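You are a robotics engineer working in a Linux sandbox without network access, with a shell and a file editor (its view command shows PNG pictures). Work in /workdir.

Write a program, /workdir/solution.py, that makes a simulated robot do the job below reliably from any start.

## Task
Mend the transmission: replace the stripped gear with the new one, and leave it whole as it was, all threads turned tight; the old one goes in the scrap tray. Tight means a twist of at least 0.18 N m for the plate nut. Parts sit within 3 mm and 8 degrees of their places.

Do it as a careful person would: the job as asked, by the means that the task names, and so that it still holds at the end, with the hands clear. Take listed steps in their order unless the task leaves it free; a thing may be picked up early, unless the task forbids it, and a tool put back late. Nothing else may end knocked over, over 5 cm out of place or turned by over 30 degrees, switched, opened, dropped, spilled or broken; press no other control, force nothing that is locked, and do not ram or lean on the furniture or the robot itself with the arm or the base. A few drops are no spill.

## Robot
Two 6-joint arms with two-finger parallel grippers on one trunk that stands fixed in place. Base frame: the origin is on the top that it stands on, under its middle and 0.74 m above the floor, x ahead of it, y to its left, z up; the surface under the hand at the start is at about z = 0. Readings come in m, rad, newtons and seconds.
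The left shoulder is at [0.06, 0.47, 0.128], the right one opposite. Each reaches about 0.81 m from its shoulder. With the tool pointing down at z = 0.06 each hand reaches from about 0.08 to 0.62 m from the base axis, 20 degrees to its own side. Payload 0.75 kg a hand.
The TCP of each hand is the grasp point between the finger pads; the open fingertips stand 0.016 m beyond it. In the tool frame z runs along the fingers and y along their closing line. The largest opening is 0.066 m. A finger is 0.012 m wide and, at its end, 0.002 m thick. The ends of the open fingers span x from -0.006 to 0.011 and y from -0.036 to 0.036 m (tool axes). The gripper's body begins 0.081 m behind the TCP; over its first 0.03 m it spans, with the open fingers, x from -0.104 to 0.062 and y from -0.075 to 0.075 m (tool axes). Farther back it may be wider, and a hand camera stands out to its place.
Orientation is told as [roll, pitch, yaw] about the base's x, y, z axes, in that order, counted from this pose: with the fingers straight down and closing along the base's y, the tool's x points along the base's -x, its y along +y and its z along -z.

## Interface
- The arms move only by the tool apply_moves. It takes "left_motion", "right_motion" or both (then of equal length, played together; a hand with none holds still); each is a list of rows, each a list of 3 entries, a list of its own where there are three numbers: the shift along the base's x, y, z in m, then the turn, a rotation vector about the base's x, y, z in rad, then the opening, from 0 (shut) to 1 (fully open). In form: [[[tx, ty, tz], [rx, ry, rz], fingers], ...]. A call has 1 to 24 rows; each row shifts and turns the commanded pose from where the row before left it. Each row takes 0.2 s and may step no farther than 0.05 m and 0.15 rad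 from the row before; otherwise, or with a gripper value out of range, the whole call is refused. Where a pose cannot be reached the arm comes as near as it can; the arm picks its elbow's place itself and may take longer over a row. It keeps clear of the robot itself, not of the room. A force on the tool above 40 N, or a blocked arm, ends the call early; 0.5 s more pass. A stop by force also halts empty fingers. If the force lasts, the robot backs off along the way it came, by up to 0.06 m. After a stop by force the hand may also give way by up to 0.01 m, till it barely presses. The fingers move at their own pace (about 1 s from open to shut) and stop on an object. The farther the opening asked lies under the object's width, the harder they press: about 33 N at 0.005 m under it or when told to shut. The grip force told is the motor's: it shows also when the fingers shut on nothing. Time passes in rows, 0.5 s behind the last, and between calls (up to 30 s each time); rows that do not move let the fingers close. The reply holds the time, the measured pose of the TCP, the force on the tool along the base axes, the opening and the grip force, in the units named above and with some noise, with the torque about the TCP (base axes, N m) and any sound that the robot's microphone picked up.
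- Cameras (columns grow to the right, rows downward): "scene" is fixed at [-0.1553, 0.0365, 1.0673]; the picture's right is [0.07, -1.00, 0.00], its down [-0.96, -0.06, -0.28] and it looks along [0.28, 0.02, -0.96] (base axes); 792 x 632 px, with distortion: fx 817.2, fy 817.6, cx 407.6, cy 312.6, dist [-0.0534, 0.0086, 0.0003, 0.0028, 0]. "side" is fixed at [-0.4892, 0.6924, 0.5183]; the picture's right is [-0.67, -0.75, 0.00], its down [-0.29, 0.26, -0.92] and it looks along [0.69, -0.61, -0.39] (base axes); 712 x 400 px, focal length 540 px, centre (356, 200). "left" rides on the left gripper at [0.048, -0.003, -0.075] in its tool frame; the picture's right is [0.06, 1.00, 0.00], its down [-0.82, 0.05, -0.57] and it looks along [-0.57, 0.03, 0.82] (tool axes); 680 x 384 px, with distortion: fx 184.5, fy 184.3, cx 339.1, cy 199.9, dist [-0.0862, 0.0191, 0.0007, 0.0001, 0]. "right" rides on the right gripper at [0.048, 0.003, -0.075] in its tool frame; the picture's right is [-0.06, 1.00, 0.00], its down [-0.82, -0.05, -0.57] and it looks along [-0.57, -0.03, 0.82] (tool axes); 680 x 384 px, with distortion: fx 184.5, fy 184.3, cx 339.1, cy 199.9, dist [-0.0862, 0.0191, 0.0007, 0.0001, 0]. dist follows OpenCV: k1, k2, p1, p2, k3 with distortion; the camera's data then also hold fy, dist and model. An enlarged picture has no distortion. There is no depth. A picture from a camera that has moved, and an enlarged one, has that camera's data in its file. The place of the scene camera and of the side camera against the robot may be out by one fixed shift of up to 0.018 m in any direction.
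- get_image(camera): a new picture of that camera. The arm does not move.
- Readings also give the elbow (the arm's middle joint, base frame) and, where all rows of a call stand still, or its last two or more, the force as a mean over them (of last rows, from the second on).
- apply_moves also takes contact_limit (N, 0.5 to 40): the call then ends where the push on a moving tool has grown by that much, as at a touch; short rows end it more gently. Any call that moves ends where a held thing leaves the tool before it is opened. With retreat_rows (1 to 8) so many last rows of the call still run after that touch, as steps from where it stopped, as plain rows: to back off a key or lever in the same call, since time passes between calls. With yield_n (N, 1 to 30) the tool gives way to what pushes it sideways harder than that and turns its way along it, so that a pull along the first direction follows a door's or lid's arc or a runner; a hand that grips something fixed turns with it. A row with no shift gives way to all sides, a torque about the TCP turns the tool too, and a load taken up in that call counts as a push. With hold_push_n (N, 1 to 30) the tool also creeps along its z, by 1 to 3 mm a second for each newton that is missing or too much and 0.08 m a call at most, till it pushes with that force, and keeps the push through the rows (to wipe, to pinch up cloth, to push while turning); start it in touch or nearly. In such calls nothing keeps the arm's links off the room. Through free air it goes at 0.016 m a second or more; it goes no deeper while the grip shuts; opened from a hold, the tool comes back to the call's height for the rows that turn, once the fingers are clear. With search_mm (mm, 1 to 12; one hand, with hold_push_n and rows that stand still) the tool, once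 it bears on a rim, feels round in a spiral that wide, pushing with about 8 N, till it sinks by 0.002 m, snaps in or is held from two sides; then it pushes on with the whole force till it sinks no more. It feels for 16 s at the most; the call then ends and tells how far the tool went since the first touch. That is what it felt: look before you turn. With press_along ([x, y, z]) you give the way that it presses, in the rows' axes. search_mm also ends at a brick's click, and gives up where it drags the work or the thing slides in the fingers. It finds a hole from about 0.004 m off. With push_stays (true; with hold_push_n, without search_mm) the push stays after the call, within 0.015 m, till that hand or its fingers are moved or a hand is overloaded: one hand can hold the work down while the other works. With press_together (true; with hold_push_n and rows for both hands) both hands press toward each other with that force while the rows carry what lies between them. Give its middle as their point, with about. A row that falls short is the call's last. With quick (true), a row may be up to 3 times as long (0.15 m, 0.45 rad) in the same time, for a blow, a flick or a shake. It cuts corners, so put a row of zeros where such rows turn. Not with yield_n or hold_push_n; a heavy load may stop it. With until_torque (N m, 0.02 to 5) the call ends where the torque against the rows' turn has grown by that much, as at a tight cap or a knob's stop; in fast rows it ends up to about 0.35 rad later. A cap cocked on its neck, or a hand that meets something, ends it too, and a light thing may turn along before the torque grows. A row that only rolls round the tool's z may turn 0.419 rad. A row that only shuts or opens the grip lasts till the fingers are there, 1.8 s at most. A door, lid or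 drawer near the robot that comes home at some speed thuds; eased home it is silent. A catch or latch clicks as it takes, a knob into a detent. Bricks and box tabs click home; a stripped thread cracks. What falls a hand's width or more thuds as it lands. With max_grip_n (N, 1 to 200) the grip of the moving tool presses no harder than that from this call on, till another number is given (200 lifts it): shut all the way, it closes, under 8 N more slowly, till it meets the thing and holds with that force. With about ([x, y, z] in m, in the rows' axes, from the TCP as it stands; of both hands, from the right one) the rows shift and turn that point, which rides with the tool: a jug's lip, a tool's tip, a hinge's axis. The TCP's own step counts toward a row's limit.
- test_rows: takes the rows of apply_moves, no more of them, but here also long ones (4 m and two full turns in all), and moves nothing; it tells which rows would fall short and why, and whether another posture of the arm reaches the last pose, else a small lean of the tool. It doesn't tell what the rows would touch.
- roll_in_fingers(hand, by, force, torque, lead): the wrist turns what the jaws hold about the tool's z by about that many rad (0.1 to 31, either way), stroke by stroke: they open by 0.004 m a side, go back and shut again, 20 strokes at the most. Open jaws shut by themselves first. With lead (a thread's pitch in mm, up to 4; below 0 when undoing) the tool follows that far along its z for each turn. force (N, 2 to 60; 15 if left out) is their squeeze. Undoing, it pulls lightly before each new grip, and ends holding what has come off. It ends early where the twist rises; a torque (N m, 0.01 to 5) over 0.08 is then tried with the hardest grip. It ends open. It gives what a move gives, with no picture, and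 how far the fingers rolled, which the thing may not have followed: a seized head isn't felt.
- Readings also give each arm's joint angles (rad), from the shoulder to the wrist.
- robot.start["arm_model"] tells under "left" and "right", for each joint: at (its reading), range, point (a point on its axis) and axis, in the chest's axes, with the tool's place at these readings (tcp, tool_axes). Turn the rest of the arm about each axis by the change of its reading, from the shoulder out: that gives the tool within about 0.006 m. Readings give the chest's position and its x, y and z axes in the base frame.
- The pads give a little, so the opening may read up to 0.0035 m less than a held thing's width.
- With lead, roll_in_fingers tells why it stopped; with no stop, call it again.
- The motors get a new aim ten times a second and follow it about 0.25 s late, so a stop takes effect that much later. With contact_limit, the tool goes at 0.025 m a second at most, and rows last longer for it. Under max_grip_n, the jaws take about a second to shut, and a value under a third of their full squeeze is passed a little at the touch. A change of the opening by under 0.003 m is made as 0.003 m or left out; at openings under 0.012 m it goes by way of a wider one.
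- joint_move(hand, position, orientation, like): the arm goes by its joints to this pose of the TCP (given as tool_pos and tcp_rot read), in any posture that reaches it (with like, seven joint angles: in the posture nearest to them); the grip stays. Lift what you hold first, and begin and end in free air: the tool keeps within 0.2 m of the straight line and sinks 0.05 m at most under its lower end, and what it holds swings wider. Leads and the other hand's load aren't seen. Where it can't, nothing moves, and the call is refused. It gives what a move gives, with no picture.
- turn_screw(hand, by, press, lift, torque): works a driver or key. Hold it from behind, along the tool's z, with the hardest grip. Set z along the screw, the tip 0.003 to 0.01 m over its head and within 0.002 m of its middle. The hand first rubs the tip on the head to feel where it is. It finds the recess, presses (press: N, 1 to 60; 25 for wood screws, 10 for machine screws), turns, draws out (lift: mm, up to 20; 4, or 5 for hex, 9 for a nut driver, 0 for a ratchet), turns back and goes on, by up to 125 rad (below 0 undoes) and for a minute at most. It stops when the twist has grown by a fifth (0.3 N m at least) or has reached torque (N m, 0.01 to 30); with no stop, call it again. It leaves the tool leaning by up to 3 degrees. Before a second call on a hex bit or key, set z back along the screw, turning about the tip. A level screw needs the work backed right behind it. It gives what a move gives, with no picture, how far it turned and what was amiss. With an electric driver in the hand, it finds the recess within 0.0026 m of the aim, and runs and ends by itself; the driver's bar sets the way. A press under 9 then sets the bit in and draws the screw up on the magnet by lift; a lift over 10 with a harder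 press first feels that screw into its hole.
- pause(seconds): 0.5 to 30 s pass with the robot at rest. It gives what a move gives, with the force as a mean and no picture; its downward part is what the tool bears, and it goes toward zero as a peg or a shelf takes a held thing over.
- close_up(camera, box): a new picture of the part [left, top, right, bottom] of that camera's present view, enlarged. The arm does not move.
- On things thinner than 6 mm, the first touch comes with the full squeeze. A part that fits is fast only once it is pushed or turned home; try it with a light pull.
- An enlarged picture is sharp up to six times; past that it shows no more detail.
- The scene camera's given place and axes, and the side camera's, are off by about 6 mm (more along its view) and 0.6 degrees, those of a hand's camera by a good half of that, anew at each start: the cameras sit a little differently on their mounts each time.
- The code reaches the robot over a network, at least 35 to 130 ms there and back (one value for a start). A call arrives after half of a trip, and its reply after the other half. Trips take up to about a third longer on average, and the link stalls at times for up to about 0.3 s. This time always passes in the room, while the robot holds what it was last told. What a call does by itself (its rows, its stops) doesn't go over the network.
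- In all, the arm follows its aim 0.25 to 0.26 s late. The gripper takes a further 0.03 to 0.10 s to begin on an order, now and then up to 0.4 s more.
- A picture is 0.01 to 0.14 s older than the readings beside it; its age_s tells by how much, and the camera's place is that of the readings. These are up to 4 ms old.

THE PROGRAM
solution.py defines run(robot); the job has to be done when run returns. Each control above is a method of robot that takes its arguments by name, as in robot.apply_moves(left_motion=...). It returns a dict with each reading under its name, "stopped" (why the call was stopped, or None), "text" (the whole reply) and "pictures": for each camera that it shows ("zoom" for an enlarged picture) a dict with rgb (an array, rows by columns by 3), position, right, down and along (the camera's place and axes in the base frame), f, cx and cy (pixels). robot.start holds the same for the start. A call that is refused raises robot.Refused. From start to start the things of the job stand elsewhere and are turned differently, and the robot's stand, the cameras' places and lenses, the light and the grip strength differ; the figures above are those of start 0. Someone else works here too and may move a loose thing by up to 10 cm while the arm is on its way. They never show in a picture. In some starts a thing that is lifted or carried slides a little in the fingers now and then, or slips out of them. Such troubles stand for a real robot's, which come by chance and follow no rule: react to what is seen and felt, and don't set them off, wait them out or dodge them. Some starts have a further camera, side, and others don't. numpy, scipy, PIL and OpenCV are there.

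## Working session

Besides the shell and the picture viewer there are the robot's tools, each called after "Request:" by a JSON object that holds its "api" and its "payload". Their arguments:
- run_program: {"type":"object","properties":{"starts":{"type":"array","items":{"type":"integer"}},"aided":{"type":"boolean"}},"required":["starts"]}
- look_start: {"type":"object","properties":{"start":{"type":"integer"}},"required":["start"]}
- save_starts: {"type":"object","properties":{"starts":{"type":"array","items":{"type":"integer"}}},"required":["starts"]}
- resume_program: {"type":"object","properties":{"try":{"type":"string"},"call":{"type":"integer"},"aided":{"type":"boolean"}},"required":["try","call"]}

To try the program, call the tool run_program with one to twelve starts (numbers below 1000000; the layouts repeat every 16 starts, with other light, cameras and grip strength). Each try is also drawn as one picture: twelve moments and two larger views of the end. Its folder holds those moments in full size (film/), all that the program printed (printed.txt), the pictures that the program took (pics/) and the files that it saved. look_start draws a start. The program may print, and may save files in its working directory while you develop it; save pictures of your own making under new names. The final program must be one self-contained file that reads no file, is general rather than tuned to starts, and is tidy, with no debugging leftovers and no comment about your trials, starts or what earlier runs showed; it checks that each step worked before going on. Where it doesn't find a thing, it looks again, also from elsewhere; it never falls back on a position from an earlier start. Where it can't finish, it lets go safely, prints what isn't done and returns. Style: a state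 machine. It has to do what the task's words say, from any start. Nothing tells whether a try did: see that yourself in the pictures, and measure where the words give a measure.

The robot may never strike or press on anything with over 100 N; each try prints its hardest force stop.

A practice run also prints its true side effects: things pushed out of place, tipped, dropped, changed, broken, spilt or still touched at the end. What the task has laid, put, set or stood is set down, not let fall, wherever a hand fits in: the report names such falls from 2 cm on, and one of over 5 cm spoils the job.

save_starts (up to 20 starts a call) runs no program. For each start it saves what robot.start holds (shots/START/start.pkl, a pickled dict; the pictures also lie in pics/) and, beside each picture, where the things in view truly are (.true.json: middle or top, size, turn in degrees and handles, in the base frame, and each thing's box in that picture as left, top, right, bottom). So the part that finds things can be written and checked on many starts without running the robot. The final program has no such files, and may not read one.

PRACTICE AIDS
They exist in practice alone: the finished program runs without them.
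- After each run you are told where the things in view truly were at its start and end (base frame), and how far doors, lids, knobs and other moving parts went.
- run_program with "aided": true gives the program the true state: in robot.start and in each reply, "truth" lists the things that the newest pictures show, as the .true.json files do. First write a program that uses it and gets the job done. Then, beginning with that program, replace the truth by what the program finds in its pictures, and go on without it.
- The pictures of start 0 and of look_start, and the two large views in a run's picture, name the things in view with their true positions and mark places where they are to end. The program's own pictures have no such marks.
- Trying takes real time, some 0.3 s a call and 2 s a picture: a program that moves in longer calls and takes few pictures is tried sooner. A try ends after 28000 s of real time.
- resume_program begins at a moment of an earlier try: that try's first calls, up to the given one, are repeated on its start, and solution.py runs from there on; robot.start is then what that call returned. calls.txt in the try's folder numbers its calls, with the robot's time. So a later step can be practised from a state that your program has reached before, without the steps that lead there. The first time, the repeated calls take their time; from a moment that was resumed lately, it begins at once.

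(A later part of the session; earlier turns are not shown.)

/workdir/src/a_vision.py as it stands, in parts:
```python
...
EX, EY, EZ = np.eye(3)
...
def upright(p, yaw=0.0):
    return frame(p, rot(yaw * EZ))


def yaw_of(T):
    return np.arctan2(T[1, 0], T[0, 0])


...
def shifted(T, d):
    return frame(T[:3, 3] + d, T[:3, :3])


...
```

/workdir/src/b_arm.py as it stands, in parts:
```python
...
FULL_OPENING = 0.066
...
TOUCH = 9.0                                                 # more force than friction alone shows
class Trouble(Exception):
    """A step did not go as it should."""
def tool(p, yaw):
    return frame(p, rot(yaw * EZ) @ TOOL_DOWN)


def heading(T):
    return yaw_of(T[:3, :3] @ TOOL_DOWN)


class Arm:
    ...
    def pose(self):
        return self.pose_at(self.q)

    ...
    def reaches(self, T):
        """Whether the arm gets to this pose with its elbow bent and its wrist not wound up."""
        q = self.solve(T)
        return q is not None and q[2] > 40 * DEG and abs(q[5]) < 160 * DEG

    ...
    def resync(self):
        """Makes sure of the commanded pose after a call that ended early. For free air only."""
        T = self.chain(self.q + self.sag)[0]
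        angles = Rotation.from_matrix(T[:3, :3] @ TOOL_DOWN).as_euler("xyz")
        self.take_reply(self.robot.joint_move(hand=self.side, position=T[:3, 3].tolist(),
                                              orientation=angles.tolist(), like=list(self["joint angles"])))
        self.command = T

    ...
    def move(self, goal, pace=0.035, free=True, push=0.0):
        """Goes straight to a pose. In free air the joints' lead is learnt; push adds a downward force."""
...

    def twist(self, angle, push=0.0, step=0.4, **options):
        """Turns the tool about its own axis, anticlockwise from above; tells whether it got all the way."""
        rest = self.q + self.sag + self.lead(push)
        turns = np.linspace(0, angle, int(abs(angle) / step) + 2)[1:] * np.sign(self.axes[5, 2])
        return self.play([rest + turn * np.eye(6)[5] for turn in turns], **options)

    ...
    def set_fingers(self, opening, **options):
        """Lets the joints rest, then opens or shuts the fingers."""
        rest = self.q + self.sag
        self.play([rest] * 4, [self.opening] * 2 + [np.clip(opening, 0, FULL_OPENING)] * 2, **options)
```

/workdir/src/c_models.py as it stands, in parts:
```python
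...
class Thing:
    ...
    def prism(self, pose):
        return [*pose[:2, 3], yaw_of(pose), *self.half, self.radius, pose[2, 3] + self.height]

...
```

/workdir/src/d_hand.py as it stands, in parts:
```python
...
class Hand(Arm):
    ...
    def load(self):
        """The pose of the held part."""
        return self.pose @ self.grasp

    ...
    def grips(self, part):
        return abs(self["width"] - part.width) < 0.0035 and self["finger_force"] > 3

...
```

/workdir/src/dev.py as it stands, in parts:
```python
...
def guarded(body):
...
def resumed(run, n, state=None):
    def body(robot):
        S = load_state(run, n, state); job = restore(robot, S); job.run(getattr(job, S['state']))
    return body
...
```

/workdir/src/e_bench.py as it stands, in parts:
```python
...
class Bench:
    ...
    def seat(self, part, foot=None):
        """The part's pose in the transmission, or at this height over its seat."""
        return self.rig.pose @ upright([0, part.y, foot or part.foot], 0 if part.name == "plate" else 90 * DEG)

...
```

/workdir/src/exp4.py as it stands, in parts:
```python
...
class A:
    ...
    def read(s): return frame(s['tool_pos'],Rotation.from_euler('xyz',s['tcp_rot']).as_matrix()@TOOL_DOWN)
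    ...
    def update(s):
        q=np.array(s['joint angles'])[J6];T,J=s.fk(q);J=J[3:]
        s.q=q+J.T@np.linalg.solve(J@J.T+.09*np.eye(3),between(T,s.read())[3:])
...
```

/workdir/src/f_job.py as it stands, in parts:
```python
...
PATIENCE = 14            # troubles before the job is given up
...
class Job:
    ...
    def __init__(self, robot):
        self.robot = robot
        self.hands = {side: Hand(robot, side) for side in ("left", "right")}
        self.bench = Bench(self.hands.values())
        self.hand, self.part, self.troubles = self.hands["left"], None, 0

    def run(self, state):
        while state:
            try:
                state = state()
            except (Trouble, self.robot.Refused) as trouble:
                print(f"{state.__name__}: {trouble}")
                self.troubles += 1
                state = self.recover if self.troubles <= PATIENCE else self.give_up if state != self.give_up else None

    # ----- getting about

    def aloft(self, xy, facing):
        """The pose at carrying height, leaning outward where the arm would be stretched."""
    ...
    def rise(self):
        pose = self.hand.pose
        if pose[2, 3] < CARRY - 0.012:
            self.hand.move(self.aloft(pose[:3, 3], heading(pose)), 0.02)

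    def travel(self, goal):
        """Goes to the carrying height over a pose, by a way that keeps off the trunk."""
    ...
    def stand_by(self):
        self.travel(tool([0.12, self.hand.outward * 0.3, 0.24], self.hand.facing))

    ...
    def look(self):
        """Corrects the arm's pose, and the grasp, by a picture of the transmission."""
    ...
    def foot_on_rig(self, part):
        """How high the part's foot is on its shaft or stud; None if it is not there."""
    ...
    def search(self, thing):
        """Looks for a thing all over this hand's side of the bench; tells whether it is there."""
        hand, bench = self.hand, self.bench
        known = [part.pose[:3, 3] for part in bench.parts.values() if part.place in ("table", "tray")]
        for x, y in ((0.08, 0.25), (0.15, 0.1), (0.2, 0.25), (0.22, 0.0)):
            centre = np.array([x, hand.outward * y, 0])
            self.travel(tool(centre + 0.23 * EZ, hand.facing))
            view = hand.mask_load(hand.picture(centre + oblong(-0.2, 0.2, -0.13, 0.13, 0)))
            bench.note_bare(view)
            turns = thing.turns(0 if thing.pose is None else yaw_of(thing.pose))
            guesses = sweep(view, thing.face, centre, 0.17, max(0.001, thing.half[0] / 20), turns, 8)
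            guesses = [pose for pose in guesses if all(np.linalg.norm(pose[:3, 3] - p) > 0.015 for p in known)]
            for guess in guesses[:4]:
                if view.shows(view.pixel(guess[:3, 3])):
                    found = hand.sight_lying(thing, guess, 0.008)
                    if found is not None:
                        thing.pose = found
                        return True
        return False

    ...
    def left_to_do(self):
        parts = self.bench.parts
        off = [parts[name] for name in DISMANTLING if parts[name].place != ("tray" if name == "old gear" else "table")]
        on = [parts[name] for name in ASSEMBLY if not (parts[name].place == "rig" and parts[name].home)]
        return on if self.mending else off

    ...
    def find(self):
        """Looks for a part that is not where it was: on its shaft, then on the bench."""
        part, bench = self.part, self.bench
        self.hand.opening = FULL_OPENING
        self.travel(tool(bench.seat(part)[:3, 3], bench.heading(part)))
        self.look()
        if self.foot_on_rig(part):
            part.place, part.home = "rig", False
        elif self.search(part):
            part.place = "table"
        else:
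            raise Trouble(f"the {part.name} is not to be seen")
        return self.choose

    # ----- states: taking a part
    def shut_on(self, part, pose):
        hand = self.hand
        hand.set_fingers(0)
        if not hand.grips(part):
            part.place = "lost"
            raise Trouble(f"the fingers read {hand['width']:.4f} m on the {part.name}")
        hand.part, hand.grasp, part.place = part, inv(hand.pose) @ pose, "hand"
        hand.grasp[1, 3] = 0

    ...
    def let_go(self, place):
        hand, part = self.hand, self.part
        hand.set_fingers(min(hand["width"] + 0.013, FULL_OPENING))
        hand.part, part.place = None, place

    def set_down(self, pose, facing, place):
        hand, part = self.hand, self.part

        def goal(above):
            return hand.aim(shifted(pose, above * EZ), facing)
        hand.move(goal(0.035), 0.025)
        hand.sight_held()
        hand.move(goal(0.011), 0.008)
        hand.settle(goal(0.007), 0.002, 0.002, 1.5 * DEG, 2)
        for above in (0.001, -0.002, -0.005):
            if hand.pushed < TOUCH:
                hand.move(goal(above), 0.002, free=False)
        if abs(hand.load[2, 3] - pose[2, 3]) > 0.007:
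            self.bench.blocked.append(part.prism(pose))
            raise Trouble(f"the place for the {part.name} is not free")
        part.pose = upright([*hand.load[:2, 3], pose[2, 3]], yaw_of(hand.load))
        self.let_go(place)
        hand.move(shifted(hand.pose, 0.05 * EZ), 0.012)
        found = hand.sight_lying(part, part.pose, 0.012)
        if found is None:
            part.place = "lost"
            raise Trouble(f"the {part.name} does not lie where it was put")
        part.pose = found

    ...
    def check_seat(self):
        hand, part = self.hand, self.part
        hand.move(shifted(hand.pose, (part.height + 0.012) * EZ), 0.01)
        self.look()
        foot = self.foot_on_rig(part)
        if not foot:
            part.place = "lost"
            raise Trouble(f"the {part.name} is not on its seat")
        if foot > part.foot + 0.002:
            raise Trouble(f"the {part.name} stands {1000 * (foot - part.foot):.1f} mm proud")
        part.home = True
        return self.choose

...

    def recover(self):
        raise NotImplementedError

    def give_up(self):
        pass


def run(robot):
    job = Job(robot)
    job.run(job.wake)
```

```bash
cd /workdir; cat src/e_bench.py src/dev.py src/run12.py mk.sh src/look.py; ls runs/012_start1 runs/012_start1/film; tail -5 runs/012_start1/calls.txt | cut -c1-200
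```

```text
# --------------------------------------------------------------------------- the bench
# Obstacles are upright prisms: x, y, yaw, the two half sides of a rectangle, a radius round it, top.

CELL, CELLS = 0.005, 90
TRUNK = [0, 0, 0, 0, 0, 0.055, 1]
TRAY_FLOOR = 0.004
ANY_WAY = np.arange(-120, 121, 10) * DEG


def gaps(points, prisms):
    """The least distance from each set of points to these prisms."""
    x, y, yaw, a, b, radius, top = np.transpose(prisms)
    d = (points[..., :1] - x + 1j * (points[..., 1:2] - y)) * np.exp(-1j * yaw)
    u, v = np.abs(d.real) - a, np.abs(d.imag) - b
    side = np.hypot(u.clip(0), v.clip(0)) + np.maximum(u, v).clip(None, 0) - radius
    return np.maximum(side, points[..., 2:] - top).min((-1, -2))


def grip_pose(part, pose, facing, above=0.0):
    return tool(pose[:3, 3] + (part.tips + TIP + above) * EZ, facing)


def wide_enough(part):
    return min(part.width + 0.016, FULL_OPENING)


class Bench:
    """What is known of the workplace, and where there is room in it."""

    def __init__(self, hands):
        self.parts, self.tray = make_parts(), make_tray()
        self.rig = make_rig(self.fitted)
        self.bare = np.zeros((2 * CELLS + 1,) * 2, bool)
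        self.blocked = [TRUNK] + [[*hand.points[0, :2], 0, 0, 0, radius, top]
                                  for hand in hands for radius, top in ((0.11, 0.04), (0.075, 1))]

    @property
    def fitted(self):
        return [part for part in self.parts.values() if part.place == "rig"]

    def seat(self, part, foot=None):
        """The part's pose in the transmission, or at this height over its seat."""
        return self.rig.pose @ upright([0, part.y, foot or part.foot], 0 if part.name == "plate" else 90 * DEG)

    def heading(self, part):
        return yaw_of(self.rig.pose) + part.heading

    def note_bare(self, view):
        """Marks where this picture shows nothing but the bench top."""
        rgb, shown = view.on_level(np.zeros(3), CELLS, CELL)
        if shown.any():
            odd = channels(rgb)[..., :DARK] - np.median(channels(rgb[shown])[:, :DARK], 0)
            self.bare |= shown & (np.abs(odd).max(-1) < 0.18)

    def obstacles(self, part):
        """All that is in the way of a hand that takes or lays this part."""
        rig, tray = self.rig.pose, self.tray.pose
        prisms = self.blocked + [self.rig.prism(rig), [*rig[:2, 3], yaw_of(rig), 0.03, 0.128, 0, 0.01]]
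        prisms += [[*apply(rig, [x, y, 0])[:2], 0, 0, 0, radius + 0.003, top] for x, y, radius, _, top in POSTS]
        prisms += [other.prism(self.seat(other)) for other in self.fitted]
        prisms += [other.prism(other.pose) for other in self.parts.values()
                   if other.place == "table" and other is not part]
        if part.name != "old gear":
            return prisms + [self.tray.prism(tray)]
        a, b = np.add(self.tray.half, 0.002)
        return prisms + [[*apply(tray, [x, y, 0])[:2], yaw_of(tray), a - abs(x), b - abs(y), 0.003, self.tray.height]
                         for x, y in ((a, 0), (-a, 0), (0, b), (0, -b))]

    def risk(self, points, prisms):
        """Grows as these points come near obstacles, leave the bare top or go beyond the transmission."""
        u, v = np.moveaxis((points[..., :2] / CELL).round().astype(int).clip(-CELLS, CELLS) + CELLS, -1, 0)
        beyond = (points[..., 0].max(-1) - self.rig.pose[0, 3] - 0.08).clip(0)
        return (60 * (0.025 - gaps(points, prisms)).clip(0)) ** 2 + 0.3 * (~self.bare[v, u]).mean(-1) + 4 * beyond

    def roomiest(self, hand, part, places, turns, prisms, cost=0.0):
        """Of these places and turns of the hand, the pose and heading with most room for the open gripper."""
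        choices = []
        for turn in turns:
            shape = apply(grip_pose(part, np.eye(4), hand.facing + turn), gripper_points(wide_enough(part)))
            risks = cost + self.risk(places[:, None] + shape, prisms) + 0.2 * abs(turn)
            choices += [(risk, hand.facing + turn, *place) for risk, place in zip(risks, places)]
        for _, facing, *place in sorted(choices)[:300]:
            if hand.reaches(grip_pose(part, upright(place), facing)):
                return upright(place), facing
        raise Trouble(f"the {hand.side} arm reaches no place for the {part.name}")

    def grip_heading(self, hand, part):
        """The heading at which the hand has most room to take a lying part."""
        if part.name == "plate":
            return yaw_of(part.pose) + part.heading
        return self.roomiest(hand, part, part.pose[None, :3, 3], ANY_WAY, self.obstacles(part))[1]

    def spot_in_tray(self, hand, part):
        places = apply(self.tray.pose, [[x, y, TRAY_FLOOR] for x in (-0.008, 0, 0.008) for y in (-0.008, 0, 0.008)])
        prisms = self.obstacles(part)
        return self.roomiest(hand, part, places, ANY_WAY, prisms, self.risk(places[:, None] + part.hull(), prisms))

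    def spot_on_table(self, hand, part):
        """A place on this hand's side where the part can be laid and taken up again."""
        waiting = [other for other in self.parts.values() if other.spot and other is not part]
        prisms = self.obstacles(part) + [other.prism(other.spot[0]) for other in waiting]
        x, y = np.meshgrid(np.arange(max(part.radius, 0.02) - 0.045, 0.17, 0.01), np.arange(0.12, 0.35, 0.01))
        places = np.c_[x.ravel(), hand.outward * y.ravel(), 0 * x.ravel()]
        cost = self.risk(places[:, None] + part.hull(), prisms)
        cost += np.linalg.norm(places - [0.06, hand.outward * 0.22, 0], axis=1)
        for other in waiting:
            fingers = apply(grip_pose(other, *other.spot), finger_points(wide_enough(other)))
            cost += (60 * (0.02 - gaps(fingers - places[:, None], [part.prism(np.eye(4))])).clip(0)) ** 2
        turns = [0] if part.name == "plate" else np.radians([0, 45, -45, -hand.outward * 90])
        return self.roomiest(hand, part, places, turns, prisms, cost)


# ---- development hooks
import pickle, time, os, sys, traceback
LOG = open('log.txt', 'w', buffering=1)
DATA, MOVES, FITS, PICS = [], [], [], {}
BASE = [0]
np.set_printoptions(suppress=True, linewidth=200)
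def say(*a): print(*a, file=LOG)
def num(robot): return BASE[0] + robot._n
def where():
    f = sys._getframe(2); names = []
    while f and len(names) < 3:
        if f.f_code.co_name == 'run': break
        if f.f_code.co_name not in ('play', '<module>', 'logged', 'wrapped', 'move', 'state'): names.append(f.f_code.co_name)
        f = f.f_back
    return '<'.join(names)
def eul(T): return (Rotation.from_matrix(T[:3, :3]).as_euler('xyz') / DEG).round(1)
def mm(T): return (T[:3, 3] * 1e3).round(1)
_take = Arm.take_reply
def logged(s, o):
    _take(s, o); T = s.pose
    ex = [l for l in o['text'].split('\n') if not l.startswith(('left_', 'right_', 'chest', 'time', 'left joints allow', 'right joints allow', 'truth', 'stops so far'))]
    lag = (s.command[:3, 3] - s['tool_pos']) * 1e3 if hasattr(s, 'command') else np.zeros(3)
    say(num(s.robot), s.side[0], where(), 't%.0f' % o['time_s'], mm(T), eul(T[:3, :3] @ TOOL_DOWN), *(('load', mm(s.load), eul(s.load)) if getattr(s, 'part', None) else ()),
        'lag', lag.round(1), 'F', s['contact_force'], 'Mz', s['moment'][2], 'w', s['width'], s['finger_force'], ex or '')
Arm.take_reply = logged
_play = Arm.play
def play(s, rows, *a, **k):
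    before = s.q; out = _play(s, rows, *a, **k)
    MOVES.append(dict(side=s.side, before=before, rows=np.array(rows[-3:]), q=s.q, sag=s.sag, slack=s.slack, F=s['contact_force'], M=s['moment'], where=where(), held=s.part and s.part.name, ok=out, n=num(s.robot)))
    return out
Arm.play = play
_fit = Fit.__init__
def fit_init(s, *a, **k): _fit(s, *a, **k); FITS.append(s)
Fit.__init__ = fit_init
_view = View.__init__
def view_init(s, p): _view(s, p); s.pic = p
View.__init__ = view_init
UNIT = np.r_[[DEG] * 3, [MM] * 3]
def spy(cls, name):
    inner = getattr(cls, name)
    def wrapped(me, *a, **k):
        s = me if cls is Hand else me.hand
        FITS.clear(); T = s.pose; before = dict(mount=s.mount, grasp=s.grasp, cov=s.cov.copy(), true=T); t = time.time()
        part = a[0] if a and isinstance(a[0], Thing) else s.part
        out = inner(me, *a, **k)
        if not FITS: return out
        f = max(FITS, key=lambda f: f.merit)
        if name == 'sight_held': extra = 'grasp %s %s change %s' % (mm(s.grasp), eul(TOOL_DOWN @ s.grasp[:3, :3]), (between(before['grasp'], s.grasp) / UNIT).round(1))
        elif name == 'calibrate_camera': extra = str((between(before['mount'], s.mount) / UNIT).round(1))
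        elif name == 'foot_on_rig': extra = 'proud %s %s' % (out and round((out - part.foot) * 1e3, 1), eul(f.view.pose @ f.pose))
        else: extra = 'moved %s %s' % (((s.pose - T)[:3, 3] * 1e3).round(1), (between(T, s.pose)[:3] / DEG).round(2))
        ok = out is not None and out is not False
        if name == 'sight_lying' and ok: extra += ' at %s %s off %s' % (mm(out), eul(out)[2], mm(out - a[1]))
        if name == 'sight_fixed' and sys._getframe(1).f_code.co_name == 'sight_lying': return out
        say(num(s.robot), '   ', name, part.name if part else '', ok, 'share %.2f n %d strain %.1f fits %d %.1fs' % (f.share, f.count, f.strain, len(FITS), time.time() - t), extra)
        pic = dict(f.view.pic); pic['rgb'] = cv2.imencode('.jpg', pic['rgb'], [cv2.IMWRITE_JPEG_QUALITY, 97, cv2.IMWRITE_JPEG_SAMPLING_FACTOR, cv2.IMWRITE_JPEG_SAMPLING_FACTOR_444])[1]
        DATA.append(dict(before, tag=name + ' ' + (part.name if part else ''), side=s.side, n=num(s.robot), pic=pic, covered=np.packbits(f.view.covered), pose=f.pose, edges=f.edges, good=getattr(f, 'good', None), ok=ok, w=s['width'], q=s.q,
                         args=[x for x in a if isinstance(x, (np.ndarray, float))], fitted=[p.name for p in JOB.bench.fitted], rig=JOB.bench.rig.pose, after=s.pose))
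        return out
    setattr(cls, name, wrapped)
for name in ('calibrate_camera', 'sight_fixed', 'sight_lying', 'sight_held'): spy(Hand, name)
spy(Job, 'foot_on_rig')
def snapshot(job, state):
    b = job.bench
    thing = lambda t: {k: v for k, v in t.__dict__.items() if k in ('pose', 'place', 'home', 'spot', 'side', 'heading', 'aside')}
    return dict(state=state, n=num(job.robot), pics=PICS, hands={k: dict({a: v for a, v in h.__dict__.items() if a not in ('robot', 'part', 'lens')}, part=h.part and h.part.name, reply={a: v for a, v in h.reply.items() if a != 'pictures'}) for k, h in job.hands.items()},
                parts={k: thing(p) for k, p in b.parts.items()}, tray=thing(b.tray), rig=thing(b.rig), bench={k: v for k, v in b.__dict__.items() if k not in ('parts', 'tray', 'rig')},
                job=dict({k: v for k, v in job.__dict__.items() if k not in ('robot', 'hands', 'bench') and not callable(v)}, hand=job.hand.side, part=job.part and job.part.name))
def restore(robot, S):
    global JOB
    job = JOB = Job.__new__(Job); job.robot = robot; job.hands = {}; PICS.update(S['pics']); BASE[0] = S['n'] - 1
    for k, d in S['hands'].items():
        h = job.hands[k] = Hand.__new__(Hand); h.__dict__.update(d); h.robot = robot; h.lens = View(PICS[k])
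    b = job.bench = Bench(job.hands.values()); b.__dict__.update(S['bench']); b.tray.__dict__.update(S['tray']); b.rig.__dict__.update(S['rig'])
    for k, d in S['parts'].items(): b.parts[k].__dict__.update(d)
    for h in job.hands.values(): h.part = b.parts.get(h.part)
    job.__dict__.update(S['job']); job.hand = job.hands[job.hand]; job.part = b.parts.get(job.part)
    return job
STATES = []
def watch(name):
    inner = getattr(Job, name)
    def state(job):
        say('=====', num(job.robot), name, job.part.name if job.part else '')
        S = snapshot(job, name); S['pics'] = None; STATES.append(pickle.dumps(S))
        if STOP(job, name): raise SystemExit
        try: return inner(job)
        except (Trouble, job.robot.Refused) as e: say('!!!!!', num(job.robot), name, e); raise
    state.__name__ = name; setattr(Job, name, state)
STOP = lambda job, name: False
def watch_all():
    for name in 'wake find_rig calibrate take_stock choose find grip_on_rig unscrew lift_off pick_up check_grasp park scrap fit press_home tighten check_seat inspect recover give_up'.split():
        if hasattr(Job, name): watch(name)
def load_state(run, n, state=None):
    pics, states = pickle.load(open('/workdir/runs/%s/states.pkl' % run, 'rb'))
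    S = [S for S in map(pickle.loads, states) if S['n'] == n and state in (None, S['state'])][0]; S['pics'] = pics
    return S
def szoom(robot, cam, p, h, tag=''):
    if cam not in PICS: return
    v = View(PICS[cam]); box = v.box_round(np.array(p) + h * np.vstack([np.eye(3), -np.eye(3)]))
    if box: DATA.append(dict(tag=tag, side=cam, pic=robot.close_up(camera=cam, box=box)['pictures']['zoom'], n=num(robot)))
def guarded(body):
    def run(robot):
        watch_all(); t = time.time()
        try: body(robot)
        except SystemExit: pass
        except Exception: say(traceback.format_exc()); print(traceback.format_exc()[-1500:])
        finally:
            pickle.dump(DATA, open('data.pkl', 'wb')); pickle.dump(MOVES, open('moves.pkl', 'wb')); pickle.dump((PICS, STATES), open('states.pkl', 'wb'))
            print('calls', num(robot), 'real %.0f s' % (time.time() - t))
    return run
def fresh(robot):
    global JOB
    PICS.update(robot.start['pictures']); JOB = Job(robot); JOB.run(JOB.wake)
def resumed(run, n, state=None):
    def body(robot):
        S = load_state(run, n, state); job = restore(robot, S); job.run(getattr(job, S['state']))
    return body
run = guarded(fresh)
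def body(robot):
    global JOB
    l,r,st,p=pickle.load(open('/workdir/runs/010_start1/state254.pkl','rb'));PICS.update(p);BASE[0]=515
    job=JOB=Job.__new__(Job);job.robot=robot;job.hands={}
    for d in(l,r):
        a=Hand.__new__(Hand);a.__dict__.update(d);a.robot=robot;a.part=a.grasp=None;a.lens=View(p[a.side]);a.mount=shifted(a.mount,.0009*EX);a.cov=a.cov+np.diag(np.r_[[.2*DEG]*7,[.001]*3]**2)
        a.outward=1 if a.side=='left' else -1;a.facing=-a.outward*90*DEG;job.hands[a.side]=a
    b=job.bench=Bench(job.hands.values());b.rig.pose=upright([.14,.06,0]);b.tray.pose=upright([.225,-.22,0]);b.bare[:]=True
    for k,c in {'new gear':(.131,.242),'pinion':(.03,.218),'left nut':(.02,.151),'output gear':(-.01,-.145),'spacer':(.049,-.232),'plate':(.114,-.211),'pulley':(-.012,-.206),'right nut':(.05,-.292),'keeper':(-.01,-.27),'old gear':(.225,-.22)}.items():
        b.parts[k].place='table';b.parts[k].pose=upright([*c,0]);b.parts[k].home=False
    b.parts['old gear'].place='tray';job.hand=job.hands['left'];job.part=None;job.troubles=0
    job.hands['right'].resync();job.hand.resync()
    job.run(job.choose)
STOP=lambda job,name:name in('tighten','recover')
run=guarded(body)
#!/bin/bash
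# mk.sh [extra...]: dev build; mk.sh final: the plain program
cd /workdir; P="src/a_vision.py src/b_arm.py src/c_models.py src/d_hand.py src/e_bench.py src/f_job.py"
if [ "$1" = final ]; then cat $P > solution.py; else cat $P src/dev.py "$@" > solution.py; fi
python3 -m py_compile solution.py && wc -l solution.py
exec(open('/workdir/src/off2.py').read())
D=loadD(sys.argv[1])
if len(sys.argv)==2: print([(d['n'],d['tag'],d.get('ok')) for d in D])
else:
    sel=[d for a in sys.argv[4:] for d in D if str(d['n'])==a]
    ims=[]
    for d in sel:
        v=View(d['pic'])
        if 'edges' in d:
            im=draw(v,d['pose'],d['edges'],d['good'] if d['good'] is not None and len(d['good'])==len(d['edges']) else None)
            c=np.unpackbits(d['covered'])[:v.covered.size].reshape(v.covered.shape);im[(c>0)&(cv2.erode(c,np.ones((3,3)))==0)]=(255,255,0)
        else: im=v.rgb
        ims.append(im)
    sheet_imgs(ims,['%s %s'%(d['n'],d['tag']) for d in sel],'/tmp/s.png',int(sys.argv[2]),int(sys.argv[3]) or None)
runs/012_start1:
calls.txt
data.pkl
film
film.png
log.txt
moves.pkl
pics
printed.txt
solution.py
states.pkl

runs/012_start1/film:
00_502s.png
01_502s.png
02_502s.png
03_530s.png
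04_530s.png
05_530s.png
06_530s.png
07_530s.png
08_530s.png
09_551s.png
10_551s.png
11_551s.png
558 544.9 s close_up
559 546.3 s apply_moves
560 547.1 s apply_moves
561 548.8 s apply_moves
562 550.6 s apply_moves
```

View /workdir/runs/012_start1/film.png

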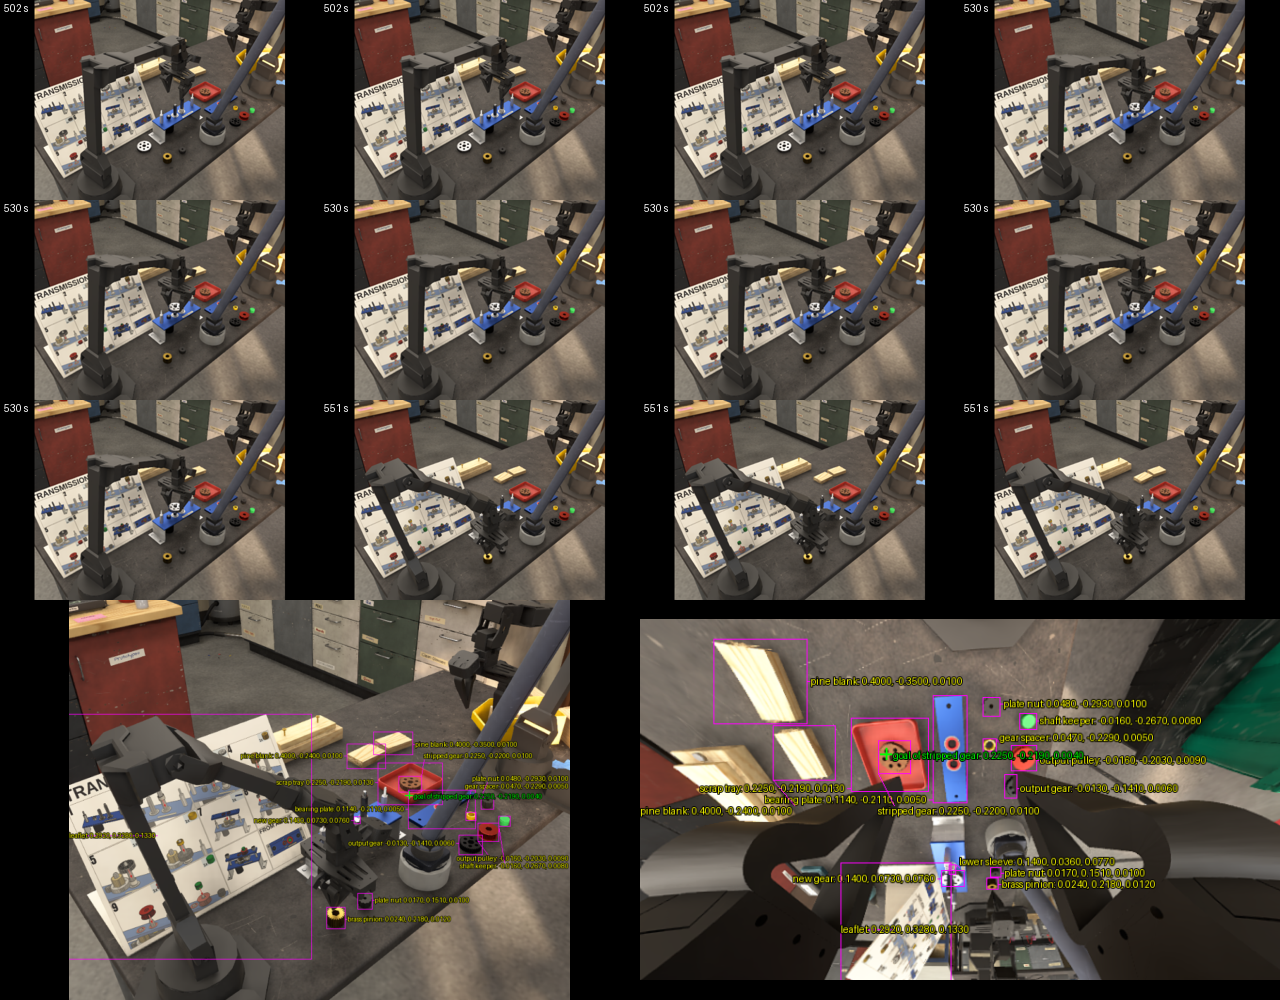

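```bash
cd /workdir; python3 - <<'E'
import re
p='src/f_job.py'; s=open(p).read()
s=s.replace('''        self.hand, self.part, self.troubles = self.hands["left"], None, 0

    def run(self, state):
        while state:
            try:
                state = state()
            except (Trouble, self.robot.Refused) as trouble:
                print(f"{state.__name__}: {trouble}")
                self.troubles += 1
                state = self.recover if self.troubles <= PATIENCE else self.give_up if state != self.give_up else None
''','''        self.hand, self.part, self.troubles = self.hands["left"], None, 0
        self.stage = self.failed = None

    def run(self, state):
        while state:
            if state in (self.wake, self.find_rig, self.calibrate, self.take_stock, self.choose):
                self.stage = state = state if self.troubles <= PATIENCE else self.give_up
            try:
                state = state()
            except (Trouble, self.robot.Refused) as trouble:
                print(f"{state.__name__}: {trouble}")
                self.troubles, self.failed = self.troubles + 1, state
                state = self.recover if self.troubles <= PATIENCE + 4 else self.give_up
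''')
s=s.replace('''        """Looks for a part that is not where it was: on its shaft, then on the bench."""
        part, bench = self.part, self.bench
        self.hand.opening = FULL_OPENING
        self.travel(tool(bench.seat(part)[:3, 3], bench.heading(part)))
        self.look()
        if self.foot_on_rig(part):
            part.place, part.home = "rig", False
        elif self.search(part):
            part.place = "table"
        else:
            raise Trouble(f"the {part.name} is not to be seen")
        return self.choose
''','''        """Looks for a part that is not where it should be: near where it was last, then farther off."""
        part, bench = self.part, self.bench
        self.hand.opening = FULL_OPENING
        if np.hypot(*(part.pose - bench.seat(part))[:2, 3]) < 0.04:
            self.travel(tool(bench.seat(part)[:3, 3], bench.heading(part)))
            self.look()
            if self.foot_on_rig(part):
                part.place, part.home = "rig", False
                return self.choose
        if not self.search(part):
            raise Trouble(f"the {part.name} is not to be seen")
        part.place = "table"
        return self.choose
''')
s=s.replace('''        for x, y in ((0.08, 0.25), (0.15, 0.1), (0.2, 0.25), (0.22, 0.0)):
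            centre = np.array([x, hand.outward * y, 0])
''','''        centres = [np.array([x, hand.outward * y, 0]) for x, y in ((0.08, 0.25), (0.15, 0.1), (0.2, 0.25), (0.22, 0))]
        if thing.pose is not None and hand.reaches(tool(thing.pose[:3, 3] + 0.23 * EZ, hand.facing)):
            centres.insert(0, thing.pose[:3, 3])
        for centre in centres:
''')
s=s.replace('''            part.place = "lost"
            raise Trouble(f"the fingers read''','''            part.place, part.pose = "lost", upright([*pose[:2, 3], 0], yaw_of(pose))
            raise Trouble(f"the fingers read''')
s=s.replace('''        hand.part, part.place = None, place

''','''        hand.part, part.place = None, place

''')
s=s.replace('''        if not foot:
            part.place = "lost"
''','''        if not foot:
            part.place, part.pose = "lost", upright([*self.bench.seat(part)[:2, 3], 0])
''')
s=s.replace('''    def recover(self):
        raise NotImplementedError

    def give_up(self):
        pass
''','''    def recover(self):
        """Gets the hand free after a trouble, and lays down what it still holds."""
        hand, part = self.hand, self.hand.part
        if part and not hand.grips(part):
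            part.place, part.pose = "lost", upright([*hand.load[:2, 3], 0], yaw_of(hand.load))
            hand.part = None
        elif part:
            off = (hand.load - self.bench.seat(part))[:3, 3]
            if np.hypot(*off[:2]) < 0.006 and (off[2] < 0.008 or self.failed in (self.lift_off, self.recover)):
                self.let_go("rig")
        if not hand.part and hand["width"] > 0.003 and hand["finger_force"] > 3:
            hand.set_fingers(hand["width"] + 0.01)
        self.rise()
        hand.resync()
        if hand.part:
            return self.scrap if part.name == "old gear" else self.park
        return self.stage

    def give_up(self):
        for part in self.left_to_do():
            print(f"Not done: the {part.name} is not {'back on' if self.mending else 'off and put aside'}.")
        if not self.mending:
            print("Not done: the new gear is not in, and the transmission is not put together again.")
        try:
            if self.hand.part:
                self.hand.lower_until_touch()
                self.let_go("lost")
            self.stand_by()
        except (Trouble, self.robot.Refused) as trouble:
            print(f"The hand is not clear: {trouble}")
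''')
s=s.replace('''            self.bench.blocked.append(part.prism(pose))
''','''            self.bench.blocked.append(part.prism(pose))
            part.spot = None
''')
open(p,'w').write(s)
p='src/b_arm.py'; s=open(p).read()
s=s.replace('''    def twist(self''','''    def lower_until_touch(self):
        while self.pushed < TOUCH and self.pose[2, 3] > 0.018:
            self.move(shifted(self.pose, -0.006 * EZ), free=False)

    def twist(self''')
open(p,'w').write(s)
p='src/dev.py'; s=open(p).read()
s=s.replace('''if k not in ('robot', 'hands', 'bench') and not callable(v)}, hand=''','''if k not in ('robot', 'hands', 'bench') and not callable(v)}, calls={k: v.__name__ for k, v in job.__dict__.items() if callable(v) and k != 'robot'}, hand=''')
s=s.replace('''    job.__dict__.update(S['job']);''','''    job.stage, job.failed = job.choose, None; job.__dict__.update(S['job']); job.__dict__.update({k: getattr(job, v) for k, v in S['job'].get('calls', {}).items()}); job.__dict__.pop('calls', None)
   ''')
open(p,'w').write(s)
E
grep -n "job.hand = job" src/dev.py
cat > src/run.py <<'E'
STOP=lambda job,name:name in('tighten',)
run=guarded(resumed('012_start1',562,'recover'))
E
./mk.sh src/run.py
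```

```text
80:    job.hand = job.hands[job.hand]; job.part = b.parts.get(job.part)
1630 solution.py
```

Request:
{"api": "resume_program", "payload": {"try": "012_start1", "call": 562, "aided": false}}

```text
start 1: the program ran to its end; ended at 727 s after 167 calls; force stops 0; side effects: gearbox nut is still touched; picture: runs/013_start1/film.png
truly, at the start (base frame, m): lower sleeve middle [0.14, 0.036, 0.077], turned -90.0 degrees; new gear middle [0.131, 0.242, 0.006], turned -10.0 degrees; brass pinion middle [0.14, 0.074, 0.094], turned -90.0 degrees; output gear middle [0.14, 0.036, 0.09], turned -90.0 degrees; bearing plate middle [0.14, 0.06, 0.112], turned -90.0 degrees; output pulley middle [0.14, 0.036, 0.126], turned -90.0 degrees; plate nut middle [0.14, 0.146, 0.127], turned -90.0 degrees; plate nut middle [0.14, -0.026, 0.127], turned -90.0 degrees; shaft keeper middle [0.14, 0.036, 0.144], turned -90.0 degrees; stripped gear middle [0.14, 0.074, 0.076], turned -90.0 degrees; scrap tray top [0.225, -0.22, 0.004], turned -90.0 degrees; leaflet middle [0.292, 0.328, 0.133], turned -90.0 degrees; scrap tray middle [0.225, -0.22, 0.013], turned -90.0 degrees; pine blank middle [0.4, -0.24, 0.01], turned 91.0 degrees; cordless driver middle [0.533, 0.187, 0.028], turned 90.0 degrees; driver chuck middle [0.45, 0.281, 0.028], turned to 0.0 degrees (shut 0.0, open 360.0)
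truly, at the end (base frame, m): lower sleeve middle [0.14, 0.036, 0.077], turned -90.0 degrees; new gear middle [0.14, 0.074, 0.076], turned 86.0 degrees; brass pinion middle [0.14, 0.074, 0.094], turned -90.0 degrees; output gear middle [0.14, 0.036, 0.09], turned -150.0 degrees; gear spacer middle [0.14, 0.036, 0.102], turned -105.0 degrees; bearing plate middle [0.14, 0.059, 0.112], turned -90.0 degrees; output pulley middle [-0.016, -0.203, 0.009], turned -90.0 degrees; plate nut middle [0.14, 0.146, 0.133], turned -163.0 degrees; plate nut middle [0.048, -0.293, 0.01], turned -9.0 degrees; shaft keeper middle [-0.016, -0.267, 0.008], turned -90.0 degrees; stripped gear middle [0.225, -0.22, 0.01], turned -29.0 degrees; scrap tray top [0.225, -0.219, 0.004], turned -90.0 degrees; leaflet middle [0.292, 0.328, 0.133], turned -90.0 degrees; scrap tray middle [0.225, -0.219, 0.013], turned -90.0 degrees; driver chuck middle [0.45, 0.281, 0.028], turned to 0.0 degrees (shut 0.0, open 360.0); pine blank middle [0.4, -0.35, 0.01], turned 83.0 degrees
truly, parts that move: driver chuck turns from 0 (shut) to 360 (open) degrees: 0 at the start, 0 to 0 on the way, 0 at the end; cordless driver trigger slides from 0 (shut) to 7 (open) mm: -0 at the start, -0 to -0 on the way, -0 at the end
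calls 729 real 174 s
```

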